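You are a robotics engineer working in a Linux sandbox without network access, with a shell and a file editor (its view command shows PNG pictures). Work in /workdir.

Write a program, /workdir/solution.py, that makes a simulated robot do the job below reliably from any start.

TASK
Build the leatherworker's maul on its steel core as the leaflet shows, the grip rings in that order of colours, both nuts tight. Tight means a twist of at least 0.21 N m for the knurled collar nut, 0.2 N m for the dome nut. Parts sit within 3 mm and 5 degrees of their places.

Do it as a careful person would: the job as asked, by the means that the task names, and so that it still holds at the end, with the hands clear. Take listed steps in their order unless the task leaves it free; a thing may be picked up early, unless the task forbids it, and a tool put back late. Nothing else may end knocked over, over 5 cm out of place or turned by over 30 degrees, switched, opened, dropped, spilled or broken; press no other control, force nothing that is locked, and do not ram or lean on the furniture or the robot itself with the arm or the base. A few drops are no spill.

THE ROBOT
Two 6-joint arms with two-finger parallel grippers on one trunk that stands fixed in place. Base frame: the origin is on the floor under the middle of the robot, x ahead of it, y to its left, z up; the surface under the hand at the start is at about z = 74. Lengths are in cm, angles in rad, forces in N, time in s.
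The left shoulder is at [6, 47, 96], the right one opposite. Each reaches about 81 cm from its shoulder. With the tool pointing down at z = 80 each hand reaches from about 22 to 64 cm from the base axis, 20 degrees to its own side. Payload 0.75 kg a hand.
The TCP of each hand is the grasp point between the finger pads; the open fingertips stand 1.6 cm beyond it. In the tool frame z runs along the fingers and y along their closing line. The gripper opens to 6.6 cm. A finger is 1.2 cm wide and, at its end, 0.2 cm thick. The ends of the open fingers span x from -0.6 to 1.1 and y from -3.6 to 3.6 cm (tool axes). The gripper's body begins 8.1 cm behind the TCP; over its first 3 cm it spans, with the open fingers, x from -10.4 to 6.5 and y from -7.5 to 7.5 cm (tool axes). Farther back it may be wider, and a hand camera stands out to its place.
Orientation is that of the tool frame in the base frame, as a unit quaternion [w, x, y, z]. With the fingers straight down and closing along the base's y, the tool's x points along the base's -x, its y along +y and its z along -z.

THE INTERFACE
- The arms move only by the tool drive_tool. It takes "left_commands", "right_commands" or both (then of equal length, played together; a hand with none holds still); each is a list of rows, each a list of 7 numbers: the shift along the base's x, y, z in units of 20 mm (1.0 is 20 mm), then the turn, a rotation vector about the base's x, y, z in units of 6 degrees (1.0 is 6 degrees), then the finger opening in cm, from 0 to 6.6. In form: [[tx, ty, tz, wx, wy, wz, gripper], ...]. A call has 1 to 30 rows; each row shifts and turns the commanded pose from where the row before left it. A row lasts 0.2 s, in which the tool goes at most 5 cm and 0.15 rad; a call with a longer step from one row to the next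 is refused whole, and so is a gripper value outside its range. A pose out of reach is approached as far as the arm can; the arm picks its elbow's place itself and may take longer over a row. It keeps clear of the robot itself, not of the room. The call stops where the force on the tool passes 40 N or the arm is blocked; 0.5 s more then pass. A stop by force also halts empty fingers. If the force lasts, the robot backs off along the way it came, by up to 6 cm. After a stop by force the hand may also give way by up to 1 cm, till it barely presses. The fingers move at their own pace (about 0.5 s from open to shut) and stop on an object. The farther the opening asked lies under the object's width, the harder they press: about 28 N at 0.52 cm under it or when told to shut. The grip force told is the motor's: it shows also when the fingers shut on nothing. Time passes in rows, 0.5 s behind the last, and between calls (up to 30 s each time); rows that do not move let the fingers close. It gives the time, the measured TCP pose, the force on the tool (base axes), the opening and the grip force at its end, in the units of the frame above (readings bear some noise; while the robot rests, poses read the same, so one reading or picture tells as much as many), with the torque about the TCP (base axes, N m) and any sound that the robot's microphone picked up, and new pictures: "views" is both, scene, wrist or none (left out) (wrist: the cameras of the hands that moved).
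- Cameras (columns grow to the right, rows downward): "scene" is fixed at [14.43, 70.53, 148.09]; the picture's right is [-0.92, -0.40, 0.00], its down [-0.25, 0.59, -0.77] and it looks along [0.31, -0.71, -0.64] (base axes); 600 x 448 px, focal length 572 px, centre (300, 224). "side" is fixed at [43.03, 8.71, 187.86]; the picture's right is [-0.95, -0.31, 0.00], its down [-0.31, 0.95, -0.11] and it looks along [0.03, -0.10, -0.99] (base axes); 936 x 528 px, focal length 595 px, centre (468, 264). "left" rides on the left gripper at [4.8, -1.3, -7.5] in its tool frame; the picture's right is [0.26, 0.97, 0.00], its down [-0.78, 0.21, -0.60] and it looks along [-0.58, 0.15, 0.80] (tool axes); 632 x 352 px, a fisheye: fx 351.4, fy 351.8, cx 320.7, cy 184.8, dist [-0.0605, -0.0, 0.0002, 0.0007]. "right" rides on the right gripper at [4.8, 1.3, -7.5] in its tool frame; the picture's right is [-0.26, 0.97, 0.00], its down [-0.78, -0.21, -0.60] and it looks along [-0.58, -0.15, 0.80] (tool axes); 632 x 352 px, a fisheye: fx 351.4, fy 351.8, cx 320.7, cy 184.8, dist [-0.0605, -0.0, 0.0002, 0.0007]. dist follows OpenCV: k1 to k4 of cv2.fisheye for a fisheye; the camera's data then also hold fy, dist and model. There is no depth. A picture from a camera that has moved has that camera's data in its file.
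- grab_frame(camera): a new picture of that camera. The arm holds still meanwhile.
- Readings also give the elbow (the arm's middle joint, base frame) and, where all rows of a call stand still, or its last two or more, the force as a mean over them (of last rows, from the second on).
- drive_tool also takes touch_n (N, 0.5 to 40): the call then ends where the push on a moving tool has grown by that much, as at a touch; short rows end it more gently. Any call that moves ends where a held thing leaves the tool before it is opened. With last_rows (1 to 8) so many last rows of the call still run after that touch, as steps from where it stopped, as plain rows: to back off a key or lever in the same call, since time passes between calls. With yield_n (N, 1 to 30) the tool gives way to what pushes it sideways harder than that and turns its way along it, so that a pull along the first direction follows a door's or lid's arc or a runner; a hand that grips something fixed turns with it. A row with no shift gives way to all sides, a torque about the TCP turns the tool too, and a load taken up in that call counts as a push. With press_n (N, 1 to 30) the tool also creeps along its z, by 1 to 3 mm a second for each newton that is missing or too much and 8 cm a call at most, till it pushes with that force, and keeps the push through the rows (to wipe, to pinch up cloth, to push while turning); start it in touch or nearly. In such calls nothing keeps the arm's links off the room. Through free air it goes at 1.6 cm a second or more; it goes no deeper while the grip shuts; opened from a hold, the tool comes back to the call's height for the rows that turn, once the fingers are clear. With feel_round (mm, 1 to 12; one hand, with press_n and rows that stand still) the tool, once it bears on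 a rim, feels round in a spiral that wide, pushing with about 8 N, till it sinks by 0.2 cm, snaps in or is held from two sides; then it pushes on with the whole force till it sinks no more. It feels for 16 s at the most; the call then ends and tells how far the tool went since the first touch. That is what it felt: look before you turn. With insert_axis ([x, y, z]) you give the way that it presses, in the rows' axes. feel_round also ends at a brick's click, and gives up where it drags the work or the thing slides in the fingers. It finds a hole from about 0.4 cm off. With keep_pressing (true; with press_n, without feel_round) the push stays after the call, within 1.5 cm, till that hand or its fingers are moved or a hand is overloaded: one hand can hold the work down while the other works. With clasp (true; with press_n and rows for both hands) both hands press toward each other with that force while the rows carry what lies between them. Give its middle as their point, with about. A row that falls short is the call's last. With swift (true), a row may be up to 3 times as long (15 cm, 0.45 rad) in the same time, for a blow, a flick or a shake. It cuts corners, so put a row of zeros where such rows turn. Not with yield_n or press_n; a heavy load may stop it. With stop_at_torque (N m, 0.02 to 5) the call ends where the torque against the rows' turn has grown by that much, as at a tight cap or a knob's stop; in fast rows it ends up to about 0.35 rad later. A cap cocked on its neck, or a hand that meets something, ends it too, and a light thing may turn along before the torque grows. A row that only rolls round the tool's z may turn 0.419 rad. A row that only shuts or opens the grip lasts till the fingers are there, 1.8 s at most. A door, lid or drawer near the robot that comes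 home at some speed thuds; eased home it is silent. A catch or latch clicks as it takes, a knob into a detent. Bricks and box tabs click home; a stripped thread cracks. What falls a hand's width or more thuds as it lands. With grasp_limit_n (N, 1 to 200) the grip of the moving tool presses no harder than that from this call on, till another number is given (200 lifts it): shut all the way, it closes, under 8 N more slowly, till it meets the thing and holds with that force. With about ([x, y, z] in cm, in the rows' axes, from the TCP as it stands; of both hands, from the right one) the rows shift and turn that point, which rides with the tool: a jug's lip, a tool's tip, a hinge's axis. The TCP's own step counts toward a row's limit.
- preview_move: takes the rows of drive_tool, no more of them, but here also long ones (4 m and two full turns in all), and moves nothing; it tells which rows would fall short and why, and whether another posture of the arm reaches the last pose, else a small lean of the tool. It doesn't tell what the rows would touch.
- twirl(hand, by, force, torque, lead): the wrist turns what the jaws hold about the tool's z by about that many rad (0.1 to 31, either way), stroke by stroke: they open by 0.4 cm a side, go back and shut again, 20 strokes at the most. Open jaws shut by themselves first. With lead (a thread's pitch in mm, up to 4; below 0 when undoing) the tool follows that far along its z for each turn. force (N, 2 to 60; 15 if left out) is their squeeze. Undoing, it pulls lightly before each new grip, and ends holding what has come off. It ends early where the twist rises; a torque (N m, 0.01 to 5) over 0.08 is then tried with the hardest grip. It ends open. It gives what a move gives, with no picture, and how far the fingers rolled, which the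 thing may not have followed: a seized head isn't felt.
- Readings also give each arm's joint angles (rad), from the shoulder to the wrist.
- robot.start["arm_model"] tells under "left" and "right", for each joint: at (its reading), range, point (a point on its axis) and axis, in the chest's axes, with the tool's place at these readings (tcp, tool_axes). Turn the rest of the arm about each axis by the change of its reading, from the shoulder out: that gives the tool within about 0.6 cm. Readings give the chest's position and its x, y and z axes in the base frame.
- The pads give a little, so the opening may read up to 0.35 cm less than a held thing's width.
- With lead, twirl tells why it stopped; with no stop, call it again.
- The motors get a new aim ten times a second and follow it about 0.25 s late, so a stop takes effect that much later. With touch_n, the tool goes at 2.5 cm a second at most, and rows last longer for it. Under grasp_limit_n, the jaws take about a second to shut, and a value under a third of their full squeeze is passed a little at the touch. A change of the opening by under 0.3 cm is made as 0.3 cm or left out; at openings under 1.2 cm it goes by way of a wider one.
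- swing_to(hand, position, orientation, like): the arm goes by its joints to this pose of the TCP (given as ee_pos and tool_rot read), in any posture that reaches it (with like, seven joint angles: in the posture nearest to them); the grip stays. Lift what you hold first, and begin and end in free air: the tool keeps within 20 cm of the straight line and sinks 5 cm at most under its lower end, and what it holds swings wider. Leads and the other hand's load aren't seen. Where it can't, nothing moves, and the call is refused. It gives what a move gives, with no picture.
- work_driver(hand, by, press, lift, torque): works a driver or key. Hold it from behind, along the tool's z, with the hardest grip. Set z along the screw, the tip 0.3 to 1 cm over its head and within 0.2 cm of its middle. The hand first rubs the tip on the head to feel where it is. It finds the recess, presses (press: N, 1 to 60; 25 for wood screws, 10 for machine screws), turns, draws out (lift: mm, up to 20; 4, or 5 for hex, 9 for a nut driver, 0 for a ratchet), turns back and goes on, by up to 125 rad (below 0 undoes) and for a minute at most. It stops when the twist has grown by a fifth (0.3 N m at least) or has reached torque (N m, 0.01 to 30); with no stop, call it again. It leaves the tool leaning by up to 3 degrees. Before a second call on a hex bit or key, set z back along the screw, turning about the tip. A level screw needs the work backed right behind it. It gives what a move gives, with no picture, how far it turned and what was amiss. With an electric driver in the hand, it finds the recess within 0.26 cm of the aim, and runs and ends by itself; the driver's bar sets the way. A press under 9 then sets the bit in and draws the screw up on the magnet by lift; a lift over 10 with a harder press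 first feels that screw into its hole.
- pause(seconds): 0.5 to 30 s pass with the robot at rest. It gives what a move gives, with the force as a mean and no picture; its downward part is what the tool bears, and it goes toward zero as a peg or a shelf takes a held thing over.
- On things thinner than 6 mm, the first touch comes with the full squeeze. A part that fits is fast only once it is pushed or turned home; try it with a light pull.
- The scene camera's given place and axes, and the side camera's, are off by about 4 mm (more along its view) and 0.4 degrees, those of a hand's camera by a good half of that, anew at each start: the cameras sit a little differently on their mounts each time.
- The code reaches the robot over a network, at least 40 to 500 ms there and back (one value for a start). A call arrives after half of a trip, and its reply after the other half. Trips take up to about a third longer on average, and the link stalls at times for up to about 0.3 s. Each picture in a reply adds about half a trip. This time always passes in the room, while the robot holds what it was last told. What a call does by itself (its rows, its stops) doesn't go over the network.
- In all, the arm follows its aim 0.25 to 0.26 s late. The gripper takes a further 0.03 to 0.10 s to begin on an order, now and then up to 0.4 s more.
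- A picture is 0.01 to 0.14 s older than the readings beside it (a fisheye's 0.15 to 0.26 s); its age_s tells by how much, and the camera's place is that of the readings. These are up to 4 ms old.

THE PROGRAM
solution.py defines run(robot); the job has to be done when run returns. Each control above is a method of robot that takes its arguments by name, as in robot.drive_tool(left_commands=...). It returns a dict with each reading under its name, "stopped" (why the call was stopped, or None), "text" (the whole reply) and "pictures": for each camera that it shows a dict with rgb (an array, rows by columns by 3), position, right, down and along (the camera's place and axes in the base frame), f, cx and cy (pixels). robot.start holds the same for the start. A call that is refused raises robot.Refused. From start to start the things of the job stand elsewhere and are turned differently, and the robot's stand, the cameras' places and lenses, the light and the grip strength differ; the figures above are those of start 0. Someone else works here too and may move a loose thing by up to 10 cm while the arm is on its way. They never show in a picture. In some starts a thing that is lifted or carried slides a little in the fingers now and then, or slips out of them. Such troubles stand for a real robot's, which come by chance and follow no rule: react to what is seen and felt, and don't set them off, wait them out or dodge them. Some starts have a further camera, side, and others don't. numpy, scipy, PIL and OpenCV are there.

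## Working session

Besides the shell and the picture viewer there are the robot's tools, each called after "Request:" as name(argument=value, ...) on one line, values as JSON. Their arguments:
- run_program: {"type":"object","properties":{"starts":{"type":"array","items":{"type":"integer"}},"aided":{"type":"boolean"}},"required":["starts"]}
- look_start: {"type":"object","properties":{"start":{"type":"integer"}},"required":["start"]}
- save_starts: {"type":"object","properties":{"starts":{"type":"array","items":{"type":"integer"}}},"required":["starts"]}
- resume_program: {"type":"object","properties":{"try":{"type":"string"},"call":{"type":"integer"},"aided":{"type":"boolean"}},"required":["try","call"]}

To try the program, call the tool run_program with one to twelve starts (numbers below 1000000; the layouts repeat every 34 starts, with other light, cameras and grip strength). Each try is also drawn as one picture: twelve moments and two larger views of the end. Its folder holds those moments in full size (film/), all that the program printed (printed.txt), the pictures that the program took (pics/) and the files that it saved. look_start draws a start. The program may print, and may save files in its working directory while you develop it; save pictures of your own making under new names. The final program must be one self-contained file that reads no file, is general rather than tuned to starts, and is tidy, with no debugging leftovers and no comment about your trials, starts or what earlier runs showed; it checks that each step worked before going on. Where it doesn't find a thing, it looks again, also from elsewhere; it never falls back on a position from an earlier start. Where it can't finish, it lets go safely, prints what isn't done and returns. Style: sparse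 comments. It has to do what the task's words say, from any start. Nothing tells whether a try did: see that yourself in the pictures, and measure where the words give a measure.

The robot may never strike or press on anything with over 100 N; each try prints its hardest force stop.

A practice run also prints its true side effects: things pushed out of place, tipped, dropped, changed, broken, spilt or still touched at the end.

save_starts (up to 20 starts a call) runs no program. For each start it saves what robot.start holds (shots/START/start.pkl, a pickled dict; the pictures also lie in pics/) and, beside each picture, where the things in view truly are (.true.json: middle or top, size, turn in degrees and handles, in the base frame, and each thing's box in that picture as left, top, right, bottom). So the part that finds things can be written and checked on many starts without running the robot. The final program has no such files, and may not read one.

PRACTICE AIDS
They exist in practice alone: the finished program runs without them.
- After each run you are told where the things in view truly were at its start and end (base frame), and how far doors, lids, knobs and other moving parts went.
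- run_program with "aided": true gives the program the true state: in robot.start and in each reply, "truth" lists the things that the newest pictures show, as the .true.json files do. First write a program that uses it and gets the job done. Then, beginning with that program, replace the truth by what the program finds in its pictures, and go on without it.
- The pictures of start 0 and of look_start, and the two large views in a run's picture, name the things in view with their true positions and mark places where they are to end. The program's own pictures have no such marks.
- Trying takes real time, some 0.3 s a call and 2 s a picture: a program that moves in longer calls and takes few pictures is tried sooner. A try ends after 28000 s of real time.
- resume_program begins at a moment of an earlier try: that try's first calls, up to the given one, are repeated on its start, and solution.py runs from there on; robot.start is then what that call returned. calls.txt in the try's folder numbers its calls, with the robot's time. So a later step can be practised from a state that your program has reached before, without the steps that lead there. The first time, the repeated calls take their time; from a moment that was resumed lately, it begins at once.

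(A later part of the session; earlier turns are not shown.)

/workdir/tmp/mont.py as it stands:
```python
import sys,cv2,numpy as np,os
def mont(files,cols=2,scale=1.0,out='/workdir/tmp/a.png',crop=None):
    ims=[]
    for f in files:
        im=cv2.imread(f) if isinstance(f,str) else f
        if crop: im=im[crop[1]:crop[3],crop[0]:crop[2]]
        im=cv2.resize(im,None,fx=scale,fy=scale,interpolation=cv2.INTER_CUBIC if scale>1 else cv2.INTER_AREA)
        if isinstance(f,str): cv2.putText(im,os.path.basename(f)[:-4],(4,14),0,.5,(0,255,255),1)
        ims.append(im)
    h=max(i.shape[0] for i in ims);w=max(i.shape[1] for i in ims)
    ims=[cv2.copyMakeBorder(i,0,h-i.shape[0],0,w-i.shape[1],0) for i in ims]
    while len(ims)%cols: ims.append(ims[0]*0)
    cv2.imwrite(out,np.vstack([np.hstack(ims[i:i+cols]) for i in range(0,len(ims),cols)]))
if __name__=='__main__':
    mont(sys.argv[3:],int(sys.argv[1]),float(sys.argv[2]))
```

```bash
cd /workdir; cat src/world.py
```

```text
BOARD_HALF = np.array([14.0, 38.0])
ROD, SHANK, SHANK_TOP, CORE_TOP = 0.4, 0.6, 9.5, 21.6


def grid(x0, x1, y0, y1, z, step):
    x, y = np.meshgrid(np.arange(x0, x1, step), np.arange(y0, y1, step), indexing="ij")
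    return np.dstack([x, y, np.full_like(x, z, float)])


def board_rim(step):
    """Points along the board's upper edge, anticlockwise, and the edge's direction there."""
    corners = np.c_[BOARD_HALF * [(1, 1), (-1, 1), (-1, -1), (1, -1), (1, 1)], np.zeros(5)]
    sides = [np.linspace(a, b, int(np.linalg.norm(b - a) / step) + 2)[1:-1] for a, b in zip(corners, corners[1:])]
    return np.vstack(sides), np.vstack([[unit(side[1] - side[0])] * len(side) for side in sides])


class World:
    """What the pictures tell: board, core and parts, fitted together with the errors of arms and cameras."""

    def __init__(self):
        self.views, self.parts, self.stack = [], [], []
        self.board = self.core = self.leaflet = None
        self.dbg = {}

    def adjust(self, views=None, rounds=3):
        """Bundle adjustment over the survey. With views of its own, the mounts' errors stay as they are."""
        slack = 1 if views is None else 0
        views = [v for v in views or self.views if v.sightings]
        if not views:
            return
        blocks = list(dict.fromkeys(b for v in views for b in (v.mount.calib, v.wobble, *v.sightings)))
        ends = np.cumsum([len(b.x) for b in blocks])
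        slots = {b: np.arange(e - len(b.x), e) for b, e in zip(blocks, ends)}
        tie = np.concatenate([b.spread for b in blocks]) ** -2.0
        moves = []
        for v in views:
            R0, c0 = v.place(v.mount.calib.x)
            steps = [v.place(v.mount.calib.x + 1e-4 * e) for e in np.eye(len(v.mount.calib.x))]
            moves.append(slack * np.array([np.r_[c - c0, (R @ R0.T)[[2, 0, 1], [1, 2, 0]]] for R, c in steps]).T / 1e-4)
        for _ in range(rounds):
            H, g = np.diag(tie), tie * np.concatenate([b.guess - b.x for b in blocks])
            for v, move in zip(views, moves):
                for mark, (local, uv, n, sigma) in v.sightings.items():
                    P = mark.points(local)
                    miss, G = ((uv - v.cam.project(P)) * n).sum(1), slopes(v.cam, P, n)
                    own = -np.c_[G, np.cross(P - v.cam.c, G)]
                    J = np.c_[own @ move, own, G, np.cross(P - mark.x[:3], G)]
                    w = sigma ** -2.0 / (1 + (miss / sigma / 2.5) ** 2)
                    k = np.r_[slots[v.mount.calib], slots[v.wobble], slots[mark]]
                    H[np.ix_(k, k)] += (J.T * w) @ J
                    g[k] += (J.T * w) @ miss
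            step = np.linalg.solve(H, g)
            for b in blocks:
                if slack or all(b is not v.mount.calib for v in views):
                    b.x = b.x + step[slots[b]]
            for v in self.views if slack else views:
                v.update()

    def find_board(self):
        P = grid(10, 100, -80, 70, BOARD, 1.0)
        total, count = 0, 0.5
        for v in self.views:
            uv = v.cam.project(P)
            shown = v.shows(uv)
            total, count = total + (v.like("pale", uv) - v.like("mat", uv)) * shown, count + shown
        found = []
        for yaw in np.radians(np.arange(-45, 45, 3)):
            over = (abs(grid(-45, 46, -45, 46, 0, 1.0) @ rz(yaw))[..., :2] - BOARD_HALF).max(2)
            match = cv2.filter2D(total / count, -1, (over < 0) * 1.5 - (over < 4), borderType=cv2.BORDER_CONSTANT)
            found.append((match.max(), yaw, P.reshape(-1, 3)[match.argmax()]))
        score, yaw, middle = max(found, key=lambda f: f[0])
        if score < 0.8 * BOARD_HALF.prod():
            raise Trouble("the board isn't found")
        self.board = Block([*middle, 0, 0, yaw], [5, 5, 0.005, 1e-4, 1e-4, 0.1])

    def off_board(self, P):
        """How far points lie beyond the board's edge; below zero on it."""
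        return (abs((np.asarray(P) - self.board.x[:3]) @ rz(self.board.x[5]))[..., :2] - BOARD_HALF).max(-1)

    def swivel(self, arm):
        """A first guess of the wrist's errors: the offsets that lay the board best into its pictures."""
        rng = np.random.default_rng(0)
        clouds = []
        for v in [v for v in self.views if v.mount is arm]:
            uv = rng.uniform(0, 1, (1500, 2)) * v.size
            P = v.cam.on_level(uv, BOARD)
            keep = v.shows(uv) & (abs(self.off_board(P)) < 6) & (v.cam.ray(uv)[:, 2] < -0.3)
            clouds.append((v, v.cam.ray(uv[keep]) @ v.cam.R, (v.like("pale", uv) - v.like("mat", uv))[keep]))

        def match(x):
            total = 0
            for v, rays, pale in clouds:
                R, c = v.place(x)
                d = rays @ R.T
                total -= pale @ np.clip(self.off_board(c + d * (BOARD - c[2]) / d[:, 2:]), -1, 1)
            return total
        for step in (0.04, 0.04, 0.02, 0.01):
            trials = [arm.calib.x + np.r_[0, 0, 0, step * (np.array(k) - 1), np.zeros(9)] for k in np.ndindex(3, 3, 3)]
            arm.calib.x = max(trials, key=match)
        for v in self.views:
            v.update()

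    def sight_board(self, view, span, sigma=1.0):
        local, along = board_rim(1.5)
        along = along @ rz(self.board.x[5]).T
        P = self.board.points(local)
        uv, n = normals(view.cam, P, (along, np.cross(along, UP)))
        t = np.arange(-span - 1, span + 1.1, 0.5)
        line, m = uv[:, None] + t[:, None] * n[:, None], n[:, None]
        gate = view.like("pale", line - 2.5 * m) * view.like("pale", line - 5 * m) * (1 - view.like("pale", line + 2.5 * m))
        e = view.edge(line, m)
        off, at, real = crest(t, gate * np.minimum(e, 0.08), e)
        uv = uv + off[:, None] * n
        keep = real & (gate[at] > 0.5) & (e[at] > 0.02) & view.shows(uv) & view.inside(uv, 6)
        keep &= (view.cam.c[2] - BOARD > 0.25 * np.linalg.norm(P - view.cam.c, axis=1))
        view.sightings[self.board] = local[keep], uv[keep], n[keep], sigma * 1.5

    def calibrate(self, arms):
        self.find_board()
        for arm in arms:
            self.swivel(arm)
        for span in (24, 14, 7, 3):
            for v in self.views:
                self.sight_board(v, span if v.mount in arms else span / 2 + 1, span / 6 + 0.3)
            self.adjust()

    def surface(self, P):
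        return np.where(self.off_board(P) < 0, BOARD, MAT)

    def within(self, P):
        """How far points keep from the leaflet, the shelf over it, the walls and the robot's own stand."""
        x, y, z = np.transpose(P)
        leaflet = (self.leaflet + 0.45 * (z - MAT) - x) * 0.91
        shelf = np.maximum(self.leaflet - 4 - x, 110 - z)
        return np.min([leaflet, shelf, 58 - abs(y - self.board.x[1]) + 30 * (y > 0), np.maximum(x - 19, z - 86)], 0)

    def find_leaflet(self):
        """The leaflet's foot is the nearest long pale edge on the mat behind the board."""
        P = grid(self.board.x[0] + BOARD_HALF[0] + 2.5, 95, self.board.x[1] - 50, self.board.x[1] + 35, MAT, 0.25)
        pale = self.overlay(self.views, P, lambda v, uv: v.like("pale", uv)) > 0.6
        rows = np.flatnonzero(pale.sum(1) > 40)
        if not len(rows):
            raise Trouble("the leaflet isn't found")
        self.leaflet = P[rows[0], 0, 0]

    def overlay(self, views, P, measure):
        """A measure laid from the pictures onto these points and averaged, near and steep views counting most."""
        total, count = 0, 1e-4
        for v in views:
            uv, d = v.cam.project(P), v.cam.c - P
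            weight = v.shows(uv) * np.clip(d[..., 2] / (d * d).sum(-1) - 0.005, 0.001, 0.03)
            total, count = total + weight * measure(v, uv), count + weight
        return (total / count).astype(np.float32)

    def find_core(self):
        P = grid(20, 85, -65, 55, BOARD + 0.7, 0.25)
        wood = self.overlay(self.views, P, lambda v, uv: v.like("beige", uv)) * (self.off_board(P) < 0)
        r = np.linalg.norm(grid(-5, 5.1, -5, 5.1, 0, 0.25), axis=2)
        rim, rest = abs(r - 3.25) < 0.35, (r < 2.3) | (abs(r - 4.6) < 0.3)
        match = cv2.filter2D(wood, -1, rim / rim.sum() - rest / rest.sum())
        if match.max() < 0.2:
            raise Trouble("the core isn't found")
        x, y, _ = P.reshape(-1, 3)[match.argmax()]
        self.core = Block([x, y, BOARD, 0, 0, 0], [1, 1, 0.02, 0.03, 0.03, 1e-4])
        for span in (0.6, 0.3, 0.15):
            for v in self.views:
                self.sight_core(v, span)
            self.adjust()

    def sight_core(self, view, span, low=1.5, high=CORE_TOP - 0.3):
        """The two edges of the bare core between these heights, within span cm of where it is thought to be."""
        cam = view.cam
        heights = np.arange(low, high, 0.25)
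        heights = heights[abs(heights - SHANK_TOP + 0.5) > 1]
        axis = rot(self.core.x[3:])[:, 2]
        side = unit(np.cross(axis, self.core.x[:3] - cam.c))
        radii = np.where(heights < SHANK_TOP, SHANK, ROD)
        local = np.outer(heights, UP) + np.array([-1, 1])[:, None, None] * np.outer(radii, side @ rot(self.core.x[3:]))
        P = self.core.points(local)
        uv, n = normals(cam, P, (axis, side))
        keep = view.shows(uv).all(0) & (abs(cam.ray(uv) @ axis) < 0.93).all(0)
        view.sightings.pop(self.core, None)
        if keep.sum() < 6:
            return 0
        local, uv, n, P = local[:, keep], uv[:, keep], n[:, keep], P[:, keep]
        scale = cam.f[0] / np.linalg.norm(P[0] - cam.c, axis=1)
        ends = np.arange(-span, span, 0.7 / scale.max())
        share = np.linspace(0, 1, keep.sum())
        lines = (ends[:, None, None] * share + ends[:, None] * (1 - share)).reshape(-1, len(share)) * scale
        e = view.edge(uv + lines[:, None, :, None] * n, n)
        uv = uv + lines[np.sqrt((e / (e + 0.04)).prod(1)).sum(1).argmax()][:, None] * n
        t = np.arange(-2, 2.1, 0.5)
        e = view.edge(uv[:, :, None] + t[:, None] * n[:, :, None], n[:, :, None]).reshape(-1, len(t))
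        off, at, real = crest(t, e * np.exp(-t * t / 2), e)
        off = off.reshape(2, -1)
        good = (real & (e[at] > 0.02)).reshape(2, -1).all(0) & (abs(off[0] - off[1]) < 1.6)
        if good.sum() >= 4:
            uv = uv + off[..., None] * n
            view.sightings[self.core] = *(a[:, good].reshape(2 * good.sum(), -1) for a in (local, uv, n)), 1.8
        return good.mean()

    def views_of(self, P, views, count=6):
        def worth(v):
            d = v.cam.c - P
            about = v.cam.project(P + np.array([[0, 0, 0], [2, 0, 0], [-2, 0, 0], [0, 2, 0], [0, -2, 0]]))
            shown = v.shows(about)
            return shown.mean() ** 2 * (shown.sum() > 2) * v.cam.f[0] / (d @ d) * d[2] ** 0.5 * (d @ d) ** 0.25
        ranked = sorted(((worth(v), k) for k, v in enumerate(views)), reverse=True)
        return [views[k] for w, k in ranked[:count] if w > 0]

    def candidates(self, views):
        """Places that stand out in a part's colour, by colour."""
        P = grid(22, 80, -62, 50, 0, 0.4)
        off = self.off_board(P)
        P[..., 2] = self.surface(P)

        def pale(v, uv):
            light, like = sample(v.light, uv), v.like("pale", uv)
            plain = ((like > 0.6) & (off < -0.4) & v.shows(uv)).astype(np.float32) + 1e-4
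            for _ in range(2):
                usual = cv2.blur(light * plain, (35, 35)) / cv2.blur(plain, (35, 35))
                plain = plain / (1 + ((light - usual) / 0.08) ** 2)
            odd = np.clip(abs(light - usual) / 0.12 - 0.25, 0, 1)
            return like * np.where(off > 0.4, 1, odd * (off < -0.4))
        found = {}
        for colour in sorted({k.colour for k in KINDS.values()}):
            if colour == "pale":
                hull, size = self.overlay(views, P, pale), 3.5
            else:
                hull, size = self.overlay(views, P + 0.7 * UP, lambda v, uv: v.like(colour, uv)), 2.2
            hull[np.linalg.norm(P[..., :2] - self.core.x[:2], axis=2) < 4.3] = 0
            peak = cv2.GaussianBlur(hull, (0, 0), size) - 0.8 * cv2.GaussianBlur(hull, (0, 0), 3 * size)
            tops = (peak > 0.1) & (peak >= cv2.dilate(peak, np.ones((9, 9))))
            found[colour] = P[tops][np.argsort(-peak[tops])[:16]]
            self.dbg[colour] = hull, peak
        return found

    def rests(self, kind, P, unusual):
        """Middles and axes that a part at rest about here may have, with how sure its height and axis then are."""
        off, x, y = self.off_board(P), *P[:2]
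        levels = [z for z, there in ((BOARD, off < 1.2), (MAT, off > kind.radius - 1.8)) if there]
        if unusual:
            turns = np.arange(0, 2 * np.pi if kind.name == "dome nut" else np.pi, np.pi / 8)
            poses = [(z + kind.radius, rz(a)[0], 30, 0.05) for z in levels for a in turns]
        else:
            ways = (UP, -UP) if kind.name == "dome nut" else (UP,)
            poses = [(z + kind.half, way, 100, 0.001) for z in levels for way in ways]
            out = unit([self.off_board(P + d) - off for d in np.eye(3) * 0.01])
            for a in (0.3, 0.5, 0.75) if -1.2 < off < kind.radius + 1.5 else ():
                z = MAT + kind.radius * np.sin(a) + kind.half * np.cos(a)
                poses.append((z, UP * np.cos(a) + out * np.sin(a), 3, 0.05))
        return [(np.array([x, y, z]), axis, np.diag([0.3, 0.3, sure]), spread) for z, axis, sure, spread in poses]

    def examine(self, kind, P, views, unusual):
        reach = {"head": 3.3, "plate": 1.5}.get(kind.name, 0.75)
        shifts = grid(-reach, reach + 0.01, -reach, reach + 0.01, 0, 0.15).reshape(-1, 3)
        tried = []
        for centre, axis, *ties in self.rests(kind, P, unusual):
            score = 0
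            for v in views[:4]:
                Q, n, bore = outline(v.cam, kind, centre, axis, 24)
                uv = v.cam.project(Q) + (v.cam.project(centre + shifts) - v.cam.project(centre))[:, None]
                score = score + evidence(v, kind, uv, n, bore)[0].mean(1)
            tried.append((score.max(), centre + shifts[score.argmax()], axis, *ties))
        tried.sort(key=lambda t: -t[0])
        return [fit_part(views, kind, *t[1:], (4, 3, 2, 1.5)) for t in tried[:3] if t[0] > 0.7 * tried[0][0]]

    def identify(self, P, views, kinds):
        near, fits = self.views_of(P, views), []
        for unusual in (False, True) if near else ():
            if not any(f.score > 0.5 for f in fits):
                fits += [f for kind in kinds for f in self.examine(kind, P, near, unusual)]
        return fits

    def detect(self, views, kinds):
        """The best fit among these kinds at each place that stands out."""
        fits = [f for colour, places in self.candidates(views).items() for P in places
                for f in self.identify(P, views, [k for k in kinds if k.colour == colour])]
        best = []
        for f in sorted(fits, key=lambda f: -f.score):
            if f.score > 0.1 and all(np.linalg.norm(f.centre - g.centre) > 0.7 * (f.kind.radius + g.kind.radius) for g in best):
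                best.append(f)
        return best
```

```bash
cd /workdir; cat src/plan.py; cat tmp/hook.py tmp/mk.sh
```

```text
def first(entry):
    return entry[0]


def solid(points):
    points = np.array(points, float)
    return points, np.unique(ConvexHull(points).equations.round(6), axis=0)


def box(*spans):
    return solid([(x, y, z) for x in spans[0] for y in spans[1] for z in spans[2]])


TIP = (-0.3, 1.0)
FINGER = solid([(x, y, z) for z, xs, thick in ((1.6, TIP, 0.25), (-4.5, (-3, 2.6), 2.2), (-7.5, (-3, 2.6), 2.2))
                for x in xs for y in (0, thick)])
BODY = [box((-3, 2), (-7.6, 7.6), (-9.7, -7.2)), box((-3.8, 2), (-3, 3), (-23, -9.7)),
        box((-10.5, -4), (-3, 3), (-13.5, -9)), box((2, 6.5), (-3, 3), (-11, -7))]


def shell(kind, centre, axis):
    """Points on a part's surface."""
    u, v = across(axis)
    circle = np.outer(np.cos(ANGLES[::3]), u) + np.outer(np.sin(ANGLES[::3]), v)
    heights = np.linspace(-kind.half, kind.half, 2 + int(kind.half))
    rings = [kind.radius * circle + h * axis for h in heights] + [0.5 * kind.radius * circle[::2] + kind.half * axis]
    return centre + np.vstack(rings)


class Room:
    """What the hand has to stay clear of."""

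    def __init__(self, world, without=None):
        self.world = world
        core = world.core
        rod = core.points(np.outer(np.arange(0.5, CORE_TOP, 0.5), UP))
        socket = core.x[:3] + np.c_[3.8 * np.cos(ANGLES[::2]), 3.8 * np.sin(ANGLES[::2]), np.full(24, 0.7)]
        rim = world.board.points(board_rim(1.0)[0])
        parts = [shell(p.kind, p.centre, p.axis) for p in world.parts + world.stack if p is not without]
        self.points = np.vstack([rod, socket, rim, *parts])
        self.radii = np.r_[np.where(rod[:, 2] < BOARD + SHANK_TOP, SHANK, ROD), np.zeros(len(self.points) - len(rod))]

    def gap(self, arm, q, width, held=None, floor=0.0):
        """The least distance of the hand, the forearm and a held part; floor is added to that from the table."""
        p, R = arm.forward(q)
        near = np.linalg.norm(self.points - p, axis=1) < 28
        local, radii = (self.points[near] - p) @ R, self.radii[near]
        jaw = np.c_[local[:, 0], abs(local[:, 1]) - width / 2, local[:, 2]]
        pieces = BODY + ([held] if held else [])
        gaps = [(local @ planes[:, :3].T + planes[:, 3]).max(1) for _, planes in pieces]
        gaps.append((jaw @ FINGER[1][:, :3].T + FINGER[1][:, 3]).max(1))
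        gap = (np.min(gaps, 0) - radii).min(initial=9)
        wrist = p - HAND * R[:, 2]
        back = -(rz(q[0]) @ ry(q[1] + q[2]))[:, 2]
        d = self.points[:45] - wrist
        gap = min(gap, np.linalg.norm(d - np.outer(np.clip(d @ back, 0, FOREARM), back), axis=1).min() - 4)
        tips = FINGER[0] + [0, width / 2, 0]
        P = p + np.vstack([tips, tips * [1, -1, 1]] + [corners for corners, _ in pieces]) @ R.T
        return min(gap, (P[:, 2] - self.world.surface(P)).min() + floor, self.world.within(P).min())

    def passable(self, arm, path, width, held, margin):
        for a, b in zip(path, path[1:]):
            count = int(max(abs(b - a)[:3].max() * 50, abs(b - a)[3:].max() * 16)) + 2
            if any(self.gap(arm, q, width, held) < margin for q in np.linspace(a, b, count)):
                return False
        return True

    def route(self, arm, goal, width, held=None):
        """Joint positions that lead to the goal: straight, else over raised or drawn-back places."""
        def aside(q, height, back):
            p, R = arm.forward(q)
            p = np.r_[p[:2] - back * unit(p[:2] - arm.shoulder[:2]), max(p[2] + 1, height)]
            return arm.solve(p, R, q)
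        ends = [self.gap(arm, q, width, held) for q in (arm.q, goal)]
        ways = [[]]
        for back in (0, 6, 14):
            for height in (85, 92, 102, 106):
                up, down = aside(arm.q, height, back), aside(goal, height, back)
                ways += [[up], [down], [up, down], [aside(arm.q, 85, 0), up, down, aside(goal, 85, 0)]]
        ways = [[arm.q, *way, goal] for way in ways if all(q is not None for q in way)]
        ways.sort(key=lambda way: abs(np.diff(way, axis=0) * [2, 2, 2, 1, 1, 1]).max(1).sum() + 0.05 * len(way))
        for margin in (2.0, 1.0, 0.4):
            for way in ways:
                if self.passable(arm, way, width, held, min(margin, min(ends) - 0.1 / margin)):
                    return way[1:]
        raise Trouble(f"the {arm.name} arm finds no free way")


def strain(q):
    """How awkward a posture is: near the wrist's dead point, a joint's end or full stretch."""
    if q is None:
        return np.inf
    slack = np.minimum(q - LOW, HIGH - q).min()
    return 6 * max(0, 0.3 - abs(q[4])) + 6 * max(0, 0.2 - slack) + 3 * max(0, 0.75 - q[2]) + 0.05 * q[3] ** 2


def align(a, b):
    """The least turn that takes direction a to b."""
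    c = np.cross(a, b)
    return rot(unit(c) * np.arctan2(np.linalg.norm(c), a @ b))


def frames(axis):
    """Frames round an axis, as columns: heading, closing line, axis. The first has a level closing line."""
    level = unit(np.cross(axis, [1.0, 0, 0] if abs(axis[2]) > 0.99 else -UP))
    return [np.c_[np.cross(level, axis), level, axis] @ rz(a) for a in np.radians(np.arange(0, 360, 10))]


class Grip:
    """A part between the fingers: its middle and axis in the tool's frame.

    The tool leans by tilt against the part's axis, and the fingers' leading corner lies by the axis, near the
    part's far face. Past a quarter turn they come from below, and end where a dome begins.
    """

    def __init__(self, kind, tilt, depth=0.0):
        self.kind, self.tilt, self.R = kind, tilt, tool(0, tilt)
        corners = np.array([[x, 0, 1.6] for x in TIP]) @ self.R.T
        share = np.clip(0.5 + np.tan(tilt), 0, 1)
        bite = 3.6 if kind.name == "head" else 0.12
        rise = bite - kind.half - corners[:, 2].min() if np.cos(tilt) > 0 else 0.1 - corners[:, 2].max()
        self.centre = -np.array([depth - corners[:, 0] @ [1 - share, share], 0, rise]) @ self.R
        self.axis, self.width = self.R[2], min(2 * kind.radius + 1.2, OPEN)

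    def solid(self):
        return solid(shell(self.kind, self.centre, self.axis)[::2])

    def on(self, centre, frame):
        """The tool's pose with the part at this middle, in this frame."""
        R = frame @ self.R
        R = align(R @ self.axis, frame[:, 2]) @ R
        return centre - R @ self.centre, R


class Planner:
    """Chooses grips, places and postures."""

    def __init__(self, world, arms):
        self.world, self.arms = world, arms
        self.builder = min(arms, key=lambda arm: np.linalg.norm(arm.shoulder - world.core.x[:3]))
        self.bearing = np.arctan2(*(world.core.x[:2] - self.builder.shoulder[:2])[::-1])

    def on_core(self, grip, foot, yaw):
        """The tool's pose with the part's foot so high up the core."""
        core = self.world.core
        return grip.on(core.points((foot + grip.kind.half) * UP), rot(core.x[3:]) @ rz(self.bearing + yaw))

    def stances(self, arm, P, distances):
        """Joints from which the hand's camera sees a place between the open fingers: cost, joints, camera's place."""
        room, found = Room(self.world), []
        bearing = np.arctan2(*(P[:2] - arm.shoulder[:2])[::-1])
        sight, eye = unit([-0.42, 0.1 * arm.side, 0.9]), np.array([4.8, -1.3 * arm.side, -7.5])
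        tall = room.points[room.points[:, 2] > P[2] + 1]
        for distance in distances:
            for tilt in np.radians([-25, -10, 5, 20, 35]):
                for off in np.radians([0, -25, 25, -55, 55]):
                    R = tool(bearing + off, tilt)
                    camera = P - R @ sight * distance
                    q = arm.solve(camera - R @ eye, R)
                    if strain(q) < 1.5 and room.gap(arm, q, OPEN) > 1.5:
                        hidden = np.linalg.norm(np.linspace(camera, P, 25)[:-5, None] - tall, axis=2).min(initial=9)
                        found.append((strain(q) + distance / 10 + max(0, 2.5 - hidden), q, camera))
        return found

    def reach(self, arm, room, grip, centre, turns):
        """The cheapest of these frames in which the hand can come down on a part, as cost and frame."""
        ways = []
        for frame in turns:
            p, R = grip.on(centre, frame)
            q = arm.solve(p, R) if R[2, 2] < -0.3 else None
            over = None if q is None else arm.solve(p + 3.5 * UP, R, q)
            if over is not None:
                cost = strain(q) + strain(over) + 4 * abs(R[2, 1]) + 0.15 * abs(q[3]) + 0.1 * q[5] ** 2
                ways.append((cost, frame, q, over))
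        best = (np.inf, None)
        for cost, frame, q, over in sorted(ways, key=first):
            if cost < best[0]:
                gap = min(room.gap(arm, k, grip.width, floor=0.85) for k in (q, over))
                if gap > 0.3:
                    best = min(best, (cost + 2 * max(0, 0.95 - gap), frame), key=first)
        return best

    def heading(self, grip, room, seat):
        """The cheapest heading with which a part held so goes from over the tip down to its seat, and the cost."""
        arm, best = self.builder, (np.inf, None)
        for yaw in np.radians([0, -10, 10, -20, 20, -30, 30, -40, 40, -50, 50, -60, 60]):
            cost, q = 0.3 * yaw ** 2, None
            for foot in np.linspace(CORE_TOP + 1.5, seat, 6):
                before, q = q, arm.solve(*self.on_core(grip, foot, yaw), q)
                cost += strain(q) / 2
                if q is None or cost > best[0]:
                    break
                cost += 0 if before is None else 0.3 * abs(q - before).max()
            else:
                gap = room.gap(arm, q, grip.width, floor=1)
                if gap > 0.05:
                    best = min(best, (cost + 3 * max(0, 0.6 - gap), yaw), key=first)
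        return best

    def axes(self, part):
        """The directions that may count as a part's up."""
        return [part.axis] if part.kind.name in ("dome nut", "pommel") else [part.axis, -part.axis]

    def takes(self, part, seat, without=None):
        """The cheapest way for the builder to take a part straight to the core: cost, grip, frame."""
        room, best = Room(self.world, without or part), (np.inf, None, None)
        for tilt in np.radians([60, 65] if part.kind.name == "head" else [30, 35, 40, 45, 50]):
            grip = Grip(part.kind, tilt)
            cost, frame = self.reach(self.builder, room, grip, part.centre, [f for a in self.axes(part) for f in frames(a)])
            if cost < best[0]:
                best = min(best, (cost + self.heading(grip, room, seat)[0] + tilt, grip, frame), key=first)
        return best

    def lifts(self, part, without=None):
        """Ways for either arm to take a part in order to stand it up; a part on its head goes on its side first."""
        room, turns, ways = Room(self.world, without or part), [f for a in self.axes(part) for f in frames(a)], []
        lying = abs(part.axis[2]) < 0.4
        tilts = [40, 45, 50, -40, -45] if lying else [0, 15, 30, 40, 50, -20, -40]
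        if max(a[2] for a in self.axes(part)) < -0.4:
            tilts = [130, 135, 140, -130, -135, -140]
        for arm in self.arms:
            for tilt in np.radians(tilts):
                grip = Grip(part.kind, tilt)
                cost, frame = self.reach(arm, room, grip, part.centre, turns)
                if frame is not None:
                    ways.append((cost + 0.3 * (arm is not self.builder) + 0.5 * abs(tilt - 0.3), arm, grip, frame))
        return sorted(ways, key=first)

    def spots(self, kind, room, near):
        """Free, flat places before the builder, best first."""
        core = self.world.core.x[:3]
        P = grid(27, 56, core[1] - 32, core[1] + 24, 0, 2.0).reshape(-1, 3)
        P[:, 2] = self.world.surface(P)
        others = room.points[room.points[:, 2] > BOARD + 0.05]
        free = np.linalg.norm(P[:, None, :2] - others[:, :2], axis=2).min(1) - kind.radius
        cost = 0.5 * np.maximum(0, 6 - free) + 0.03 * np.linalg.norm(P - near, axis=1)
        cost += 0.1 * np.maximum(0, abs(np.linalg.norm((P - self.builder.shoulder)[:, :2], axis=1) - 50) - 8)
        cost += 0.2 * np.maximum(0, 14 - np.linalg.norm(P - core, axis=1))
        good = (free > 2) & (abs(self.world.off_board(P)) > kind.radius + 2)
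        return P[good][np.argsort(cost[good])]

    def puts(self, arm, grip, seat, without=None, strict=True):
        """Where to set down a part held so, that it can go on from there: the part as it will lie, and the frame."""
        room, kind, upright = Room(self.world, without), grip.kind, np.cos(grip.tilt) > 0
        turns = frames(UP) if upright else [f @ ry(a) for f in frames(UP) for a in (np.pi / 2, -np.pi / 2)]
        tried = []
        for P in self.spots(kind, room, without.centre if without else arm.pose()[0]):
            if len(tried) < 30 and all(np.linalg.norm(P - other) > 3 for other in tried):
                tried.append(P)
                centre = P + UP * (kind.half if upright else kind.radius)
                cost, frame = self.reach(arm, room, grip, centre, turns)
                if cost < 3 or cost < np.inf and not strict:
                    part = Fit(kind, centre, frame[:, 2])
                    if not strict or (self.takes(part, seat, without)[0] < 6 if upright else self.lifts(part, without)):
                        return part, frame
        return None

    def arc(self, grip, foot, yaws, near, pitch=0.0):
        """Joint positions that carry the fingers round a nut on the core."""
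        path = []
        for yaw in yaws:
            q = self.builder.solve(*self.on_core(grip, foot + pitch * (yaw - yaws[0]) / (2 * np.pi), yaw), near)
            near = near if q is None else q
            path.append(q)
        return path

    def sweep(self, kind, foot, seat):
        """The grip and the headings, clockwise, that give a nut's longest clear stroke."""
        arm, room, best = self.builder, Room(self.world), (0, None, None)
        for tilt in np.radians(np.arange(25, 81, 5)):
            grip, ends = Grip(kind, tilt, 0.45 * np.sin(tilt)), []
            for way in (1, -1):
                yaws = way * np.radians(np.arange(0, 76, 7.5))
                high, low = (self.arc(grip, height, yaws, None) for height in (foot, seat))
                k = 0
                while (k < len(yaws) and max(strain(high[k]), strain(low[k])) < 0.5
                       and abs(low[k] - low[max(k - 1, 0)]).max() < 0.42 and room.gap(arm, low[k], grip.width) > 0.05):
                    k += 1
                ends.append(yaws[:k])
            yaws = np.r_[ends[0][::-1], ends[1][1:]]
            best = max(best, (len(yaws) + tilt, grip, yaws), key=first)
        if len(best[2]) < 5:
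            raise Trouble(f"there is no room to turn the {kind.name}")
        return best[1:]


import pickle, traceback
np.set_printoptions(precision=2, suppress=True, linewidth=200)
LOGF = []
def log(*a):
    if not LOGF: LOGF.extend([open('log.txt', 'w'), 0])
    print(*[round(float(x), 2) if isinstance(x, (float, np.floating)) else np.array(x) if isinstance(x, list) and x and isinstance(x[0], float) else x for x in a], file=LOGF[0], flush=True)
def show(view, tag, *fits):
    log_n = LOGF[1] = LOGF[1] + 1
    im = cv2.resize(view.rgb[:, :, ::-1], None, fx=2, fy=2, interpolation=cv2.INTER_CUBIC)
    def dots(uv, col):
        for u in uv:
            if abs(u).max() < 3000: cv2.circle(im, tuple(((u + .5) * 32 - 8).astype(int).tolist()), 16, col, -1, cv2.LINE_AA, 4)
    for f in fits: dots(view.cam.project(outline(view.cam, f.kind, f.centre, f.axis)[0]), (0, 255, 0))
    for m, (l, uv, n, s) in view.sightings.items(): dots(view.cam.project(m.points(l)), (0, 0, 255))
    cv2.imwrite('d%03d_%s.jpg' % (log_n, tag), im, [1, 85])
    log('   [%d]' % log_n)
#!/bin/bash
cd /workdir; cat src/kin.py src/vis.py src/arm.py src/world.py src/plan.py src/job.py tmp/hook.py "$@" > solution.py; python3 -m py_compile solution.py && wc -l solution.py
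```

```bash
cd /workdir; cat tmp/job_v1.py; cat tmp/dbg.py; cat tmp/t9.py
```

```text
SURVEY = [((24, 40, 100), 0, -5), ((40, 42, 101), -25, -15), ((52, 40, 101), -75, 0), ((38, 22, 102), 5, -12),
          ((33, 7, 101), -10, 0), ((24, 18, 98), -50, 10), ((30, 14, 92), 35, 5), ((31, 33, 90), -35, 20)]
TOUCH = 18


def align(a, b):
    """The least turn that takes direction a to b."""
    c = np.cross(a, b)
    return rot(unit(c) * np.arctan2(np.linalg.norm(c), a @ b))


class Held:
    """A part in the fingers: its middle and axis in the tool's frame."""

    def __init__(self, grasp):
        self.kind, self.grasp = grasp.kind, grasp
        self.centre, self.axis = -grasp.p @ grasp.R, grasp.R[2]

    def solid(self):
        return solid(shell(self.kind, self.centre, self.axis)[::2])

    def tool_for(self, centre, axis, yaw):
        """The tool's pose that puts the part there."""
        R = rz(yaw) @ self.grasp.R
        R = align(R @ self.axis, axis) @ R
        return centre - R @ self.centre, R


class Job:
    def __init__(self, robot):
        self.robot, self.world = robot, World()
        self.arms = [Arm(robot, "left"), Arm(robot, "right")]
        self.height = 1.0

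    def look(self, arm):
        return self.world.add(arm.name, self.robot.grab_frame(camera=arm.name)["pictures"][arm.name], arm)

    def home(self, arm):
        return arm.solve(np.array([22, 52 * arm.side, 104.0]), tool(0, 0))

    def survey(self):
        world = self.world
        for arm in self.arms:
            p, R = arm.pose()
            arm.follow([arm.solve(np.r_[p[:2], max(p[2], 104)], R), self.home(arm)])
        for name in ("scene", "side"):
            if name in self.robot.start["pictures"]:
                world.add(name, self.robot.grab_frame(camera=name)["pictures"][name])
        for arm in self.arms:
            views = []
            for (x, y, z), yaw, tilt in SURVEY:
                R = tool(np.radians(yaw * arm.side), np.radians(tilt))
                arm.follow([arm.solve(np.array([x, y * arm.side, z], float), R)], still=2)
                views.append(self.look(arm))
            log("pads", arm.find_pads(views), arm.pad_shift)
            arm.follow([self.home(arm)])
        world.calibrate(self.arms)
        world.find_core()
        world.find_leaflet()
        world.parts = [f for f in world.detect(world.views, KINDS.values()) if f.score > 0.38]
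        self.builder = min(self.arms, key=lambda arm: np.linalg.norm(arm.shoulder - world.core.x[:3]))
        for f in world.parts:
            log(f.kind.name, f.centre, f.axis, f.score)
        log("core", world.core.x[:3], np.degrees(world.core.x[3:]), world.leaflet)

    def go(self, arm, q, held=None, without=None, **options):
        path = Room(self.world, without).route(arm, q, arm.width, held and held.solid())
        stopped = arm.follow(path, **options)
        if stopped:
            log("go stopped", stopped)

    def line(self, arm, p, R, pace=0.5, **options):
        """Move the tool straight to a pose."""
        p0, R0 = arm.pose()
        turn, path, q = rotvec(R @ R0.T), [], arm.q
        for t in np.linspace(0, 1, int(max(np.linalg.norm(p - p0) / 0.8, np.linalg.norm(turn) / 0.06)) + 2)[1:]:
            q = arm.solve(p0 + t * (p - p0), rot(t * turn) @ R0, q)
            if q is None:
                raise Trouble(f"a place is out of the {arm.name} arm's reach")
            path.append(q)
        return arm.follow(path, pace, **options)

    def on_core(self, height):
        core = self.world.core
        return core.points(height * UP), rot(core.x[3:])[:, 2]

    def threading(self, held, without=None):
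        """The cheapest heading with which a part held so goes from over the tip down to its seat."""
        arm, room, best = self.builder, Room(self.world, without), (np.inf, None)
        d = self.world.core.x[:2] - arm.shoulder[:2]
        for off in np.radians(np.arange(-60, 61, 10)):
            yaw, cost, q = np.arctan2(d[1], d[0]) + off, 0.3 * off ** 2, None
            for foot in np.linspace(CORE_TOP + 1.5, self.height, 6):
                before, q = q, arm.solve(*held.tool_for(*self.on_core(foot + held.kind.half), yaw), q)
                cost += strain(q) / 2
                if cost > best[0] or q is None:
                    break
                cost += 0 if before is None else 0.3 * abs(q - before).max()
            else:
                gap = room.gap(arm, q, 2 * held.kind.radius + 1, floor=1)
                cost += 3 * max(0, 0.6 - gap) + 20 * (gap < 0.1)
                best = min(best, (cost, yaw))
        return best

    def grasps(self, arm, part, tilt):
        """The ways to take a part with this lean, cheapest first."""
        grasp, room, ways = Grasp(part.kind, tilt), Room(self.world, part), []
        for frame in frames(part.axis):
            p, R = grasp.on(part.centre, frame)
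            q = arm.solve(p, R)
            over = None if q is None else arm.solve(p + 3.5 * UP, R, q)
            if over is not None:
                gap = min(room.gap(arm, k, grasp.width, floor=0.8) for k in (q, over))
                cost = strain(q) + strain(over) + 4 * abs(R[2, 1]) + 2 * max(0, 0.95 - gap) + 0.15 * abs(q[3]) + 0.1 * q[5] ** 2
                if gap > 0.3:
                    ways.append((cost, grasp, frame))
        return sorted(ways, key=lambda way: way[0])

    def stances(self, arm, P, distances=(15, 19, 24, 30)):
        """Joints from which the hand's camera sees a place between the open fingers, with their costs and cameras."""
        room, found = Room(self.world), []
        d = P[:2] - arm.shoulder[:2]
        sight, eye = unit([-0.42, 0.1 * arm.side, 0.9]), np.array([4.8, -1.3 * arm.side, -7.5])
        for distance in distances:
            for tilt in np.radians([-10, 5, 20, 35]):
                for off in np.radians([0, -25, 25, -50, 50]):
                    R = tool(np.arctan2(d[1], d[0]) + off, tilt)
                    camera = P - R @ sight * distance
                    q = arm.solve(camera - R @ eye, R)
                    if strain(q) < 1.5 and room.gap(arm, q, OPEN) > 1.5:
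                        rays = np.linspace(camera, P, 25)[:-5, None]
                        hidden = np.linalg.norm(rays - room.points[room.points[:, 2] > P[2] + 1], axis=2).min(initial=9)
                        found.append((strain(q) + distance / 10 + max(0, 2.5 - hidden), q, camera))
        return found

    def stance(self, arm, part, near):
        found = self.stances(arm, part.centre, np.array([15, 19, 24, 30]) + part.kind.half)
        if not found:
            raise Trouble(f"the {part.kind.name} can't be looked at")
        return min(found, key=lambda s: s[0] + 0.4 * abs(s[1] - near).max())[1]

    def pick(self, arm, part, grasp, frame):
        p, R = grasp.on(part.centre, frame)
        arm.grip = OPEN
        self.go(arm, self.stance(arm, part, arm.solve(p, R)), still=2)
        view = self.look(arm)
        kind = part.kind
        start = slide(view, kind, part.centre, part.axis, 12)
        start = view.cam.on_level(view.cam.project(start), part.centre[2])
        fit = fit_part([view], kind, start, part.axis, np.diag([0.3, 0.3, 100]), 0.002, anchor=part.centre)
        log("pick", kind.name, fit.centre - part.centre, fit.score, fit.seen)
        show(view, "pick", fit)
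        part.centre = fit.centre
        p, R = grasp.on(part.centre, frame)
        arm.grip = grasp.width
        self.go(arm, arm.solve(p + (2 * kind.half + 1.2 if kind.name != "head" else 4.2) * UP, R, arm.q))
        self.line(arm, p + 0.5 * UP, R, touch_n=TOUCH)
        ok = arm.settle(p, R, (0.1, 0.1, 0.08), touch_n=TOUCH)
        log(" at", ok, arm.pose()[0] - p, arm.force)
        arm.set_grip(0)
        log(" width", arm.width, arm.pose()[0] - p)
        held = Held(grasp)
        self.world.parts.remove(part)
        self.line(arm, p + 4 * UP, R, still=2)
        self.inspect(arm, held, self.look(arm), 10)
        return held

    def inspect(self, arm, held, view, reach=0):
        p, R = arm.pose()
        centre, axis = p + R @ held.centre, R @ held.axis
        start = slide(view, held.kind, centre, axis, reach) if reach else centre
        fit = fit_part([view], held.kind, start, axis, np.eye(3), 0.1, anchor=centre)
        show(view, "held", fit)
        centre, axis = (fit.centre - p) @ R, fit.axis @ R
        log(" held", centre - held.centre, np.degrees(np.cross(held.axis, axis)), fit.score, fit.seen, arm.width)
        held.centre, held.axis = centre, axis
        return fit

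    def sight(self, arm, held):
        view = self.look(arm)
        world = self.world
        for span in (0.3, 0.1):
            good = world.sight_core(view, span, max(self.height + 0.3, CORE_TOP - 8))
            world.adjust(2)
        log(" core", good, self.on_core(CORE_TOP)[0], view.wobble.x * 100)
        return self.inspect(arm, held, view)

    def thread(self, held, seat):
        arm, half = self.builder, held.kind.half
        cost, yaw = self.threading(held)
        log("thread", cost, np.degrees(yaw))

        def at(foot):
            return held.tool_for(*self.on_core(foot + half), yaw)
        self.go(arm, arm.solve(*at(CORE_TOP + 2.2), arm.q), held, still=2)
        self.sight(arm, held)
        self.line(arm, *at(CORE_TOP + 0.7), still=2)
        self.sight(arm, held)
        ok = arm.settle(*at(CORE_TOP + 0.45), (0.04, 0.04, 0.2))
        log(" over", ok, arm.pose()[0] - at(CORE_TOP + 0.45)[0], arm.force, arm.q)
        drop = (arm.pose()[0][2] - at(CORE_TOP - 0.7)[0][2]) / -jacobian(arm.q)[2, 1]
        for k in range(3):
            stopped = arm.nudge(np.array([0, drop / 3, 0, 0, 0, 0]), touch_n=TOUCH)
            log(" in", stopped, arm.pose()[0] - at(CORE_TOP)[0], arm.force)
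        self.inspect(arm, held, self.look(arm))
        if stopped:
            raise Trouble("stuck")
        for foot in np.linspace(CORE_TOP - 0.7, seat + 0.15, int((CORE_TOP - seat) / 4) + 2)[1:]:
            stopped = self.line(arm, *at(foot), touch_n=25)
            log(" down", foot, stopped, arm.pose()[0] - at(foot)[0], arm.force)
            if stopped:
                break
        self.inspect(arm, held, self.look(arm))
        return yaw

    def let_go(self, held):
        arm = self.builder
        arm.set_grip(held.grasp.width)
        p, R = arm.pose()
        back = unit(R[:, 2] * [1, 1, 0])
        self.line(arm, p + 1.0 * UP - 4.5 * back, R, still=2)
        view = self.look(arm)
        centre, axis = self.on_core(self.height + held.kind.half)
        fit = fit_part([view], held.kind, centre, axis, np.diag([3, 3, 0.3]), 0.01, (9, 7, 5, 3, 2, 1.5))
        show(view, "seat", fit)
        log(" seated", fit.centre - centre, fit.score)
        self.world.parts.append(Fit(held.kind, centre, axis))
        self.height += 2 * held.kind.half

    def fetch(self, name):
        part = max((p for p in self.world.parts if p.kind.name == name and p.score), key=lambda p: -p.centre[1])
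        options = []
        for tilt in np.radians([60, 65] if name == "head" else [30, 40, 45, 50]):
            ways = self.grasps(self.builder, part, tilt)
            if ways:
                options.append((ways[0][0] + self.threading(Held(ways[0][1]), part)[0], *ways[0][1:]))
        log("options", [(round(o[0], 2), round(np.degrees(o[1].tilt))) for o in options])
        return self.pick(self.builder, part, *min(options, key=lambda o: o[0])[1:])

    def arc(self, grasp, foot, yaws, lead=0.0, near=None):
        """Joint positions that carry the fingers round a nut on the core."""
        path = []
        for yaw in yaws:
            centre, axis = self.on_core(foot + grasp.kind.half + lead * (yaw - yaws[0]) / (2 * np.pi))
            near = self.builder.solve(*grasp.on(centre, align(UP, axis) @ rz(yaw)), near)
            path.append(near)
        return path

    def sweep(self, kind, foot):
        """The lean and the headings that give the longest clear stroke."""
        arm, room, best = self.builder, Room(self.world), (0, None, None)
        d = self.world.core.x[:2] - arm.shoulder[:2]
        yaws = np.arctan2(d[1], d[0]) + np.radians(np.arange(60, -61, -5))
        for tilt in np.radians(np.arange(30, 86, 5)):
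            grasp, run = Grasp(kind, tilt, 0.5 * np.sin(tilt)), []
            for yaw, q, low in zip(yaws, self.arc(grasp, foot, yaws), self.arc(grasp, foot - 1, yaws)):
                if max(strain(q), strain(low)) > 0.6 or room.gap(arm, low, grasp.width) < 0.05:
                    run = []
                    continue
                run = run + [(yaw, q)] if run and abs(q - run[-1][1]).max() < 0.3 else [(yaw, q)]
                best = max(best, (len(run) - abs(tilt - 1.1), grasp, np.array([r[0] for r in run])), key=lambda b: b[0])
        return best[1:]

    def nut_foot(self, kind, foot):
        view = self.look(self.builder)
        centre, axis = self.on_core(foot + kind.half)
        fit = fit_part([view], kind, centre, axis, np.diag([15, 15, 0.3]), 0.002, (9, 7, 5, 3, 2, 1.5))
        show(view, "nut", fit)
        log(" nut", fit.centre - centre, fit.score)
        return foot + (fit.centre - centre) @ axis
import sys,pickle,json,glob,os,time
sys.path.insert(0,'/workdir/tmp')
for f in ('kin','vis','arm','world','find','plan','job'):
    if os.path.exists(f'/workdir/src/{f}.py'): exec(compile(open(f'/workdir/src/{f}.py').read(),f'/workdir/src/{f}.py','exec'))
from mont import mont
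from tab import things
rad=np.radians
np.set_printoptions(precision=2,suppress=True,linewidth=190)
def loadpic(f):
    p=json.load(open(f[:-4]+'.json'));p={k:(np.array(v) if isinstance(v,list) else v) for k,v in p.items()};p['rgb']=cv2.imread(f)[:,:,::-1].copy();return p
def dots(im,uv,col=(0,255,0),s=1,r=8):
    for u in np.reshape(uv,(-1,2)):
        if abs(u).max()<3000: cv2.circle(im,tuple(((u+.5)*s*16-8).astype(int).tolist()),r,col,-1,cv2.LINE_AA,4)
def draw(im,cam,kind,c,a,col=(0,255,0),s=1):
    P,n,b=outline(cam,kind,np.array(c,float),a); dots(im,cam.project(P),col,s,max(8,int(5*s)))
def tkinds(t):
    n=t['name']
    if 'ring' in n: return {3.0:['black ring'],3.2:['brown ring'],3.4:['red ring','beige ring']}.get(t['size'][0],[])
    return {'maul head':['head'],'head plate':['plate'],'brass pommel':['pommel'],'knurled collar nut':['collar nut'],'dome nut':['dome nut']}.get(n,[])
class Fake:
    def __init__(s,start): s.start=start
def survey(path,use=('scene','side','left','right')):
    d=pickle.load(open(path,'rb'));rb=Fake(d['start']);arms={n:Arm(rb,n) for n in('left','right')};W=World()
    for n,q,pic in d['shots']:
        if n not in use: continue
        if q is not None: arms[n].q=q
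        W.views.append(View(pic,arms.get(n) or Stand()))
    return W,arms
exec(open('/workdir/tmp/dbg.py').read())
def log(*a): print(*a)
ORDER=['head','plate','collar nut']+[c+' ring' for c in'black brown beige red beige red beige brown black'.split()]+['pommel','dome nut']
def world(s):
    st=pickle.load(open(f'shots/{s}/start.pkl','rb'));arms=[Arm(Fake(st),n) for n in('left','right')]
    T=things(s);W=World();c=[t['centre'] for t in T if 'core' in t['name']];c=c[0][:2] if c else {16:[51,-3.5],26:[56,-8.5]}[s]
    W.core=Block([*c,75.2,0,0,0],[1]*6);W.board=Block([c[0]+2,c[1],75.2,0,0,0],[1]*6);W.leaflet=c[0]+21.;n34=0
    for t in T:
        k=tkinds(t)
        if not k: continue
        if len(k)>1: k=[k[n34%2==0]];n34+=1
        P=np.array(t['centre']);a=rad(t['tilt']);out=unit([W.off_board(P+d)-W.off_board(P) for d in np.eye(3)*.01])
        if k[0]=='collar nut' and a>1.4: out=np.array([0,1.,0])
        if k[0]=='dome nut' and a>3: W.leaflet=P[0]+1.3
        W.parts.append(Fit(KINDS[k[0]],P,UP*np.cos(a)+out*np.sin(a)))
    return W,arms
if __name__=='__main__':
 for s in map(int,sys.argv[1:]):
    W,arms=world(s);pl=Planner(W,arms);seat=1.;t=time.time();o=[]
    for n in ORDER:
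        c=[p for p in W.parts if p.kind.name==n]
        if not c: o.append('?'+n);seat+=2*KINDS[n].half;continue
        part=min(c,key=lambda p:pl.takes(p,seat)[0]);tag=n[:3]
        for k in range(4):
            cost,grip,frame=pl.takes(part,seat)
            if cost<6: tag+=':%.0f(%.1f)'%(np.degrees(grip.tilt),cost);break
            for c,arm,grip,frame in pl.lifts(part)[:8]:
                put=pl.puts(arm,grip,seat,part)
                if put: break
            else: tag+=' FAIL %s %s'%(part.centre,cost);break
            tag+='>%s%.0f(%.1f)'%(arm.name[0],np.degrees(grip.tilt),c);W.parts.remove(part);part=put[0];W.parts.append(part)
        W.parts.remove(part)
        if part.kind.pitch:
            g,y=pl.sweep(part.kind,seat+1,seat);tag+='[%.0f:%.0f,%.0f]'%(np.degrees(g.tilt),*np.degrees(y[[0,-1]]))
        W.stack.append(Fit(part.kind,W.core.points((seat+part.kind.half)*UP),UP));seat+=2*part.kind.half;o.append(tag)
    print(s,'%.0fs'%(time.time()-t),' '.join(o),flush=True)
```

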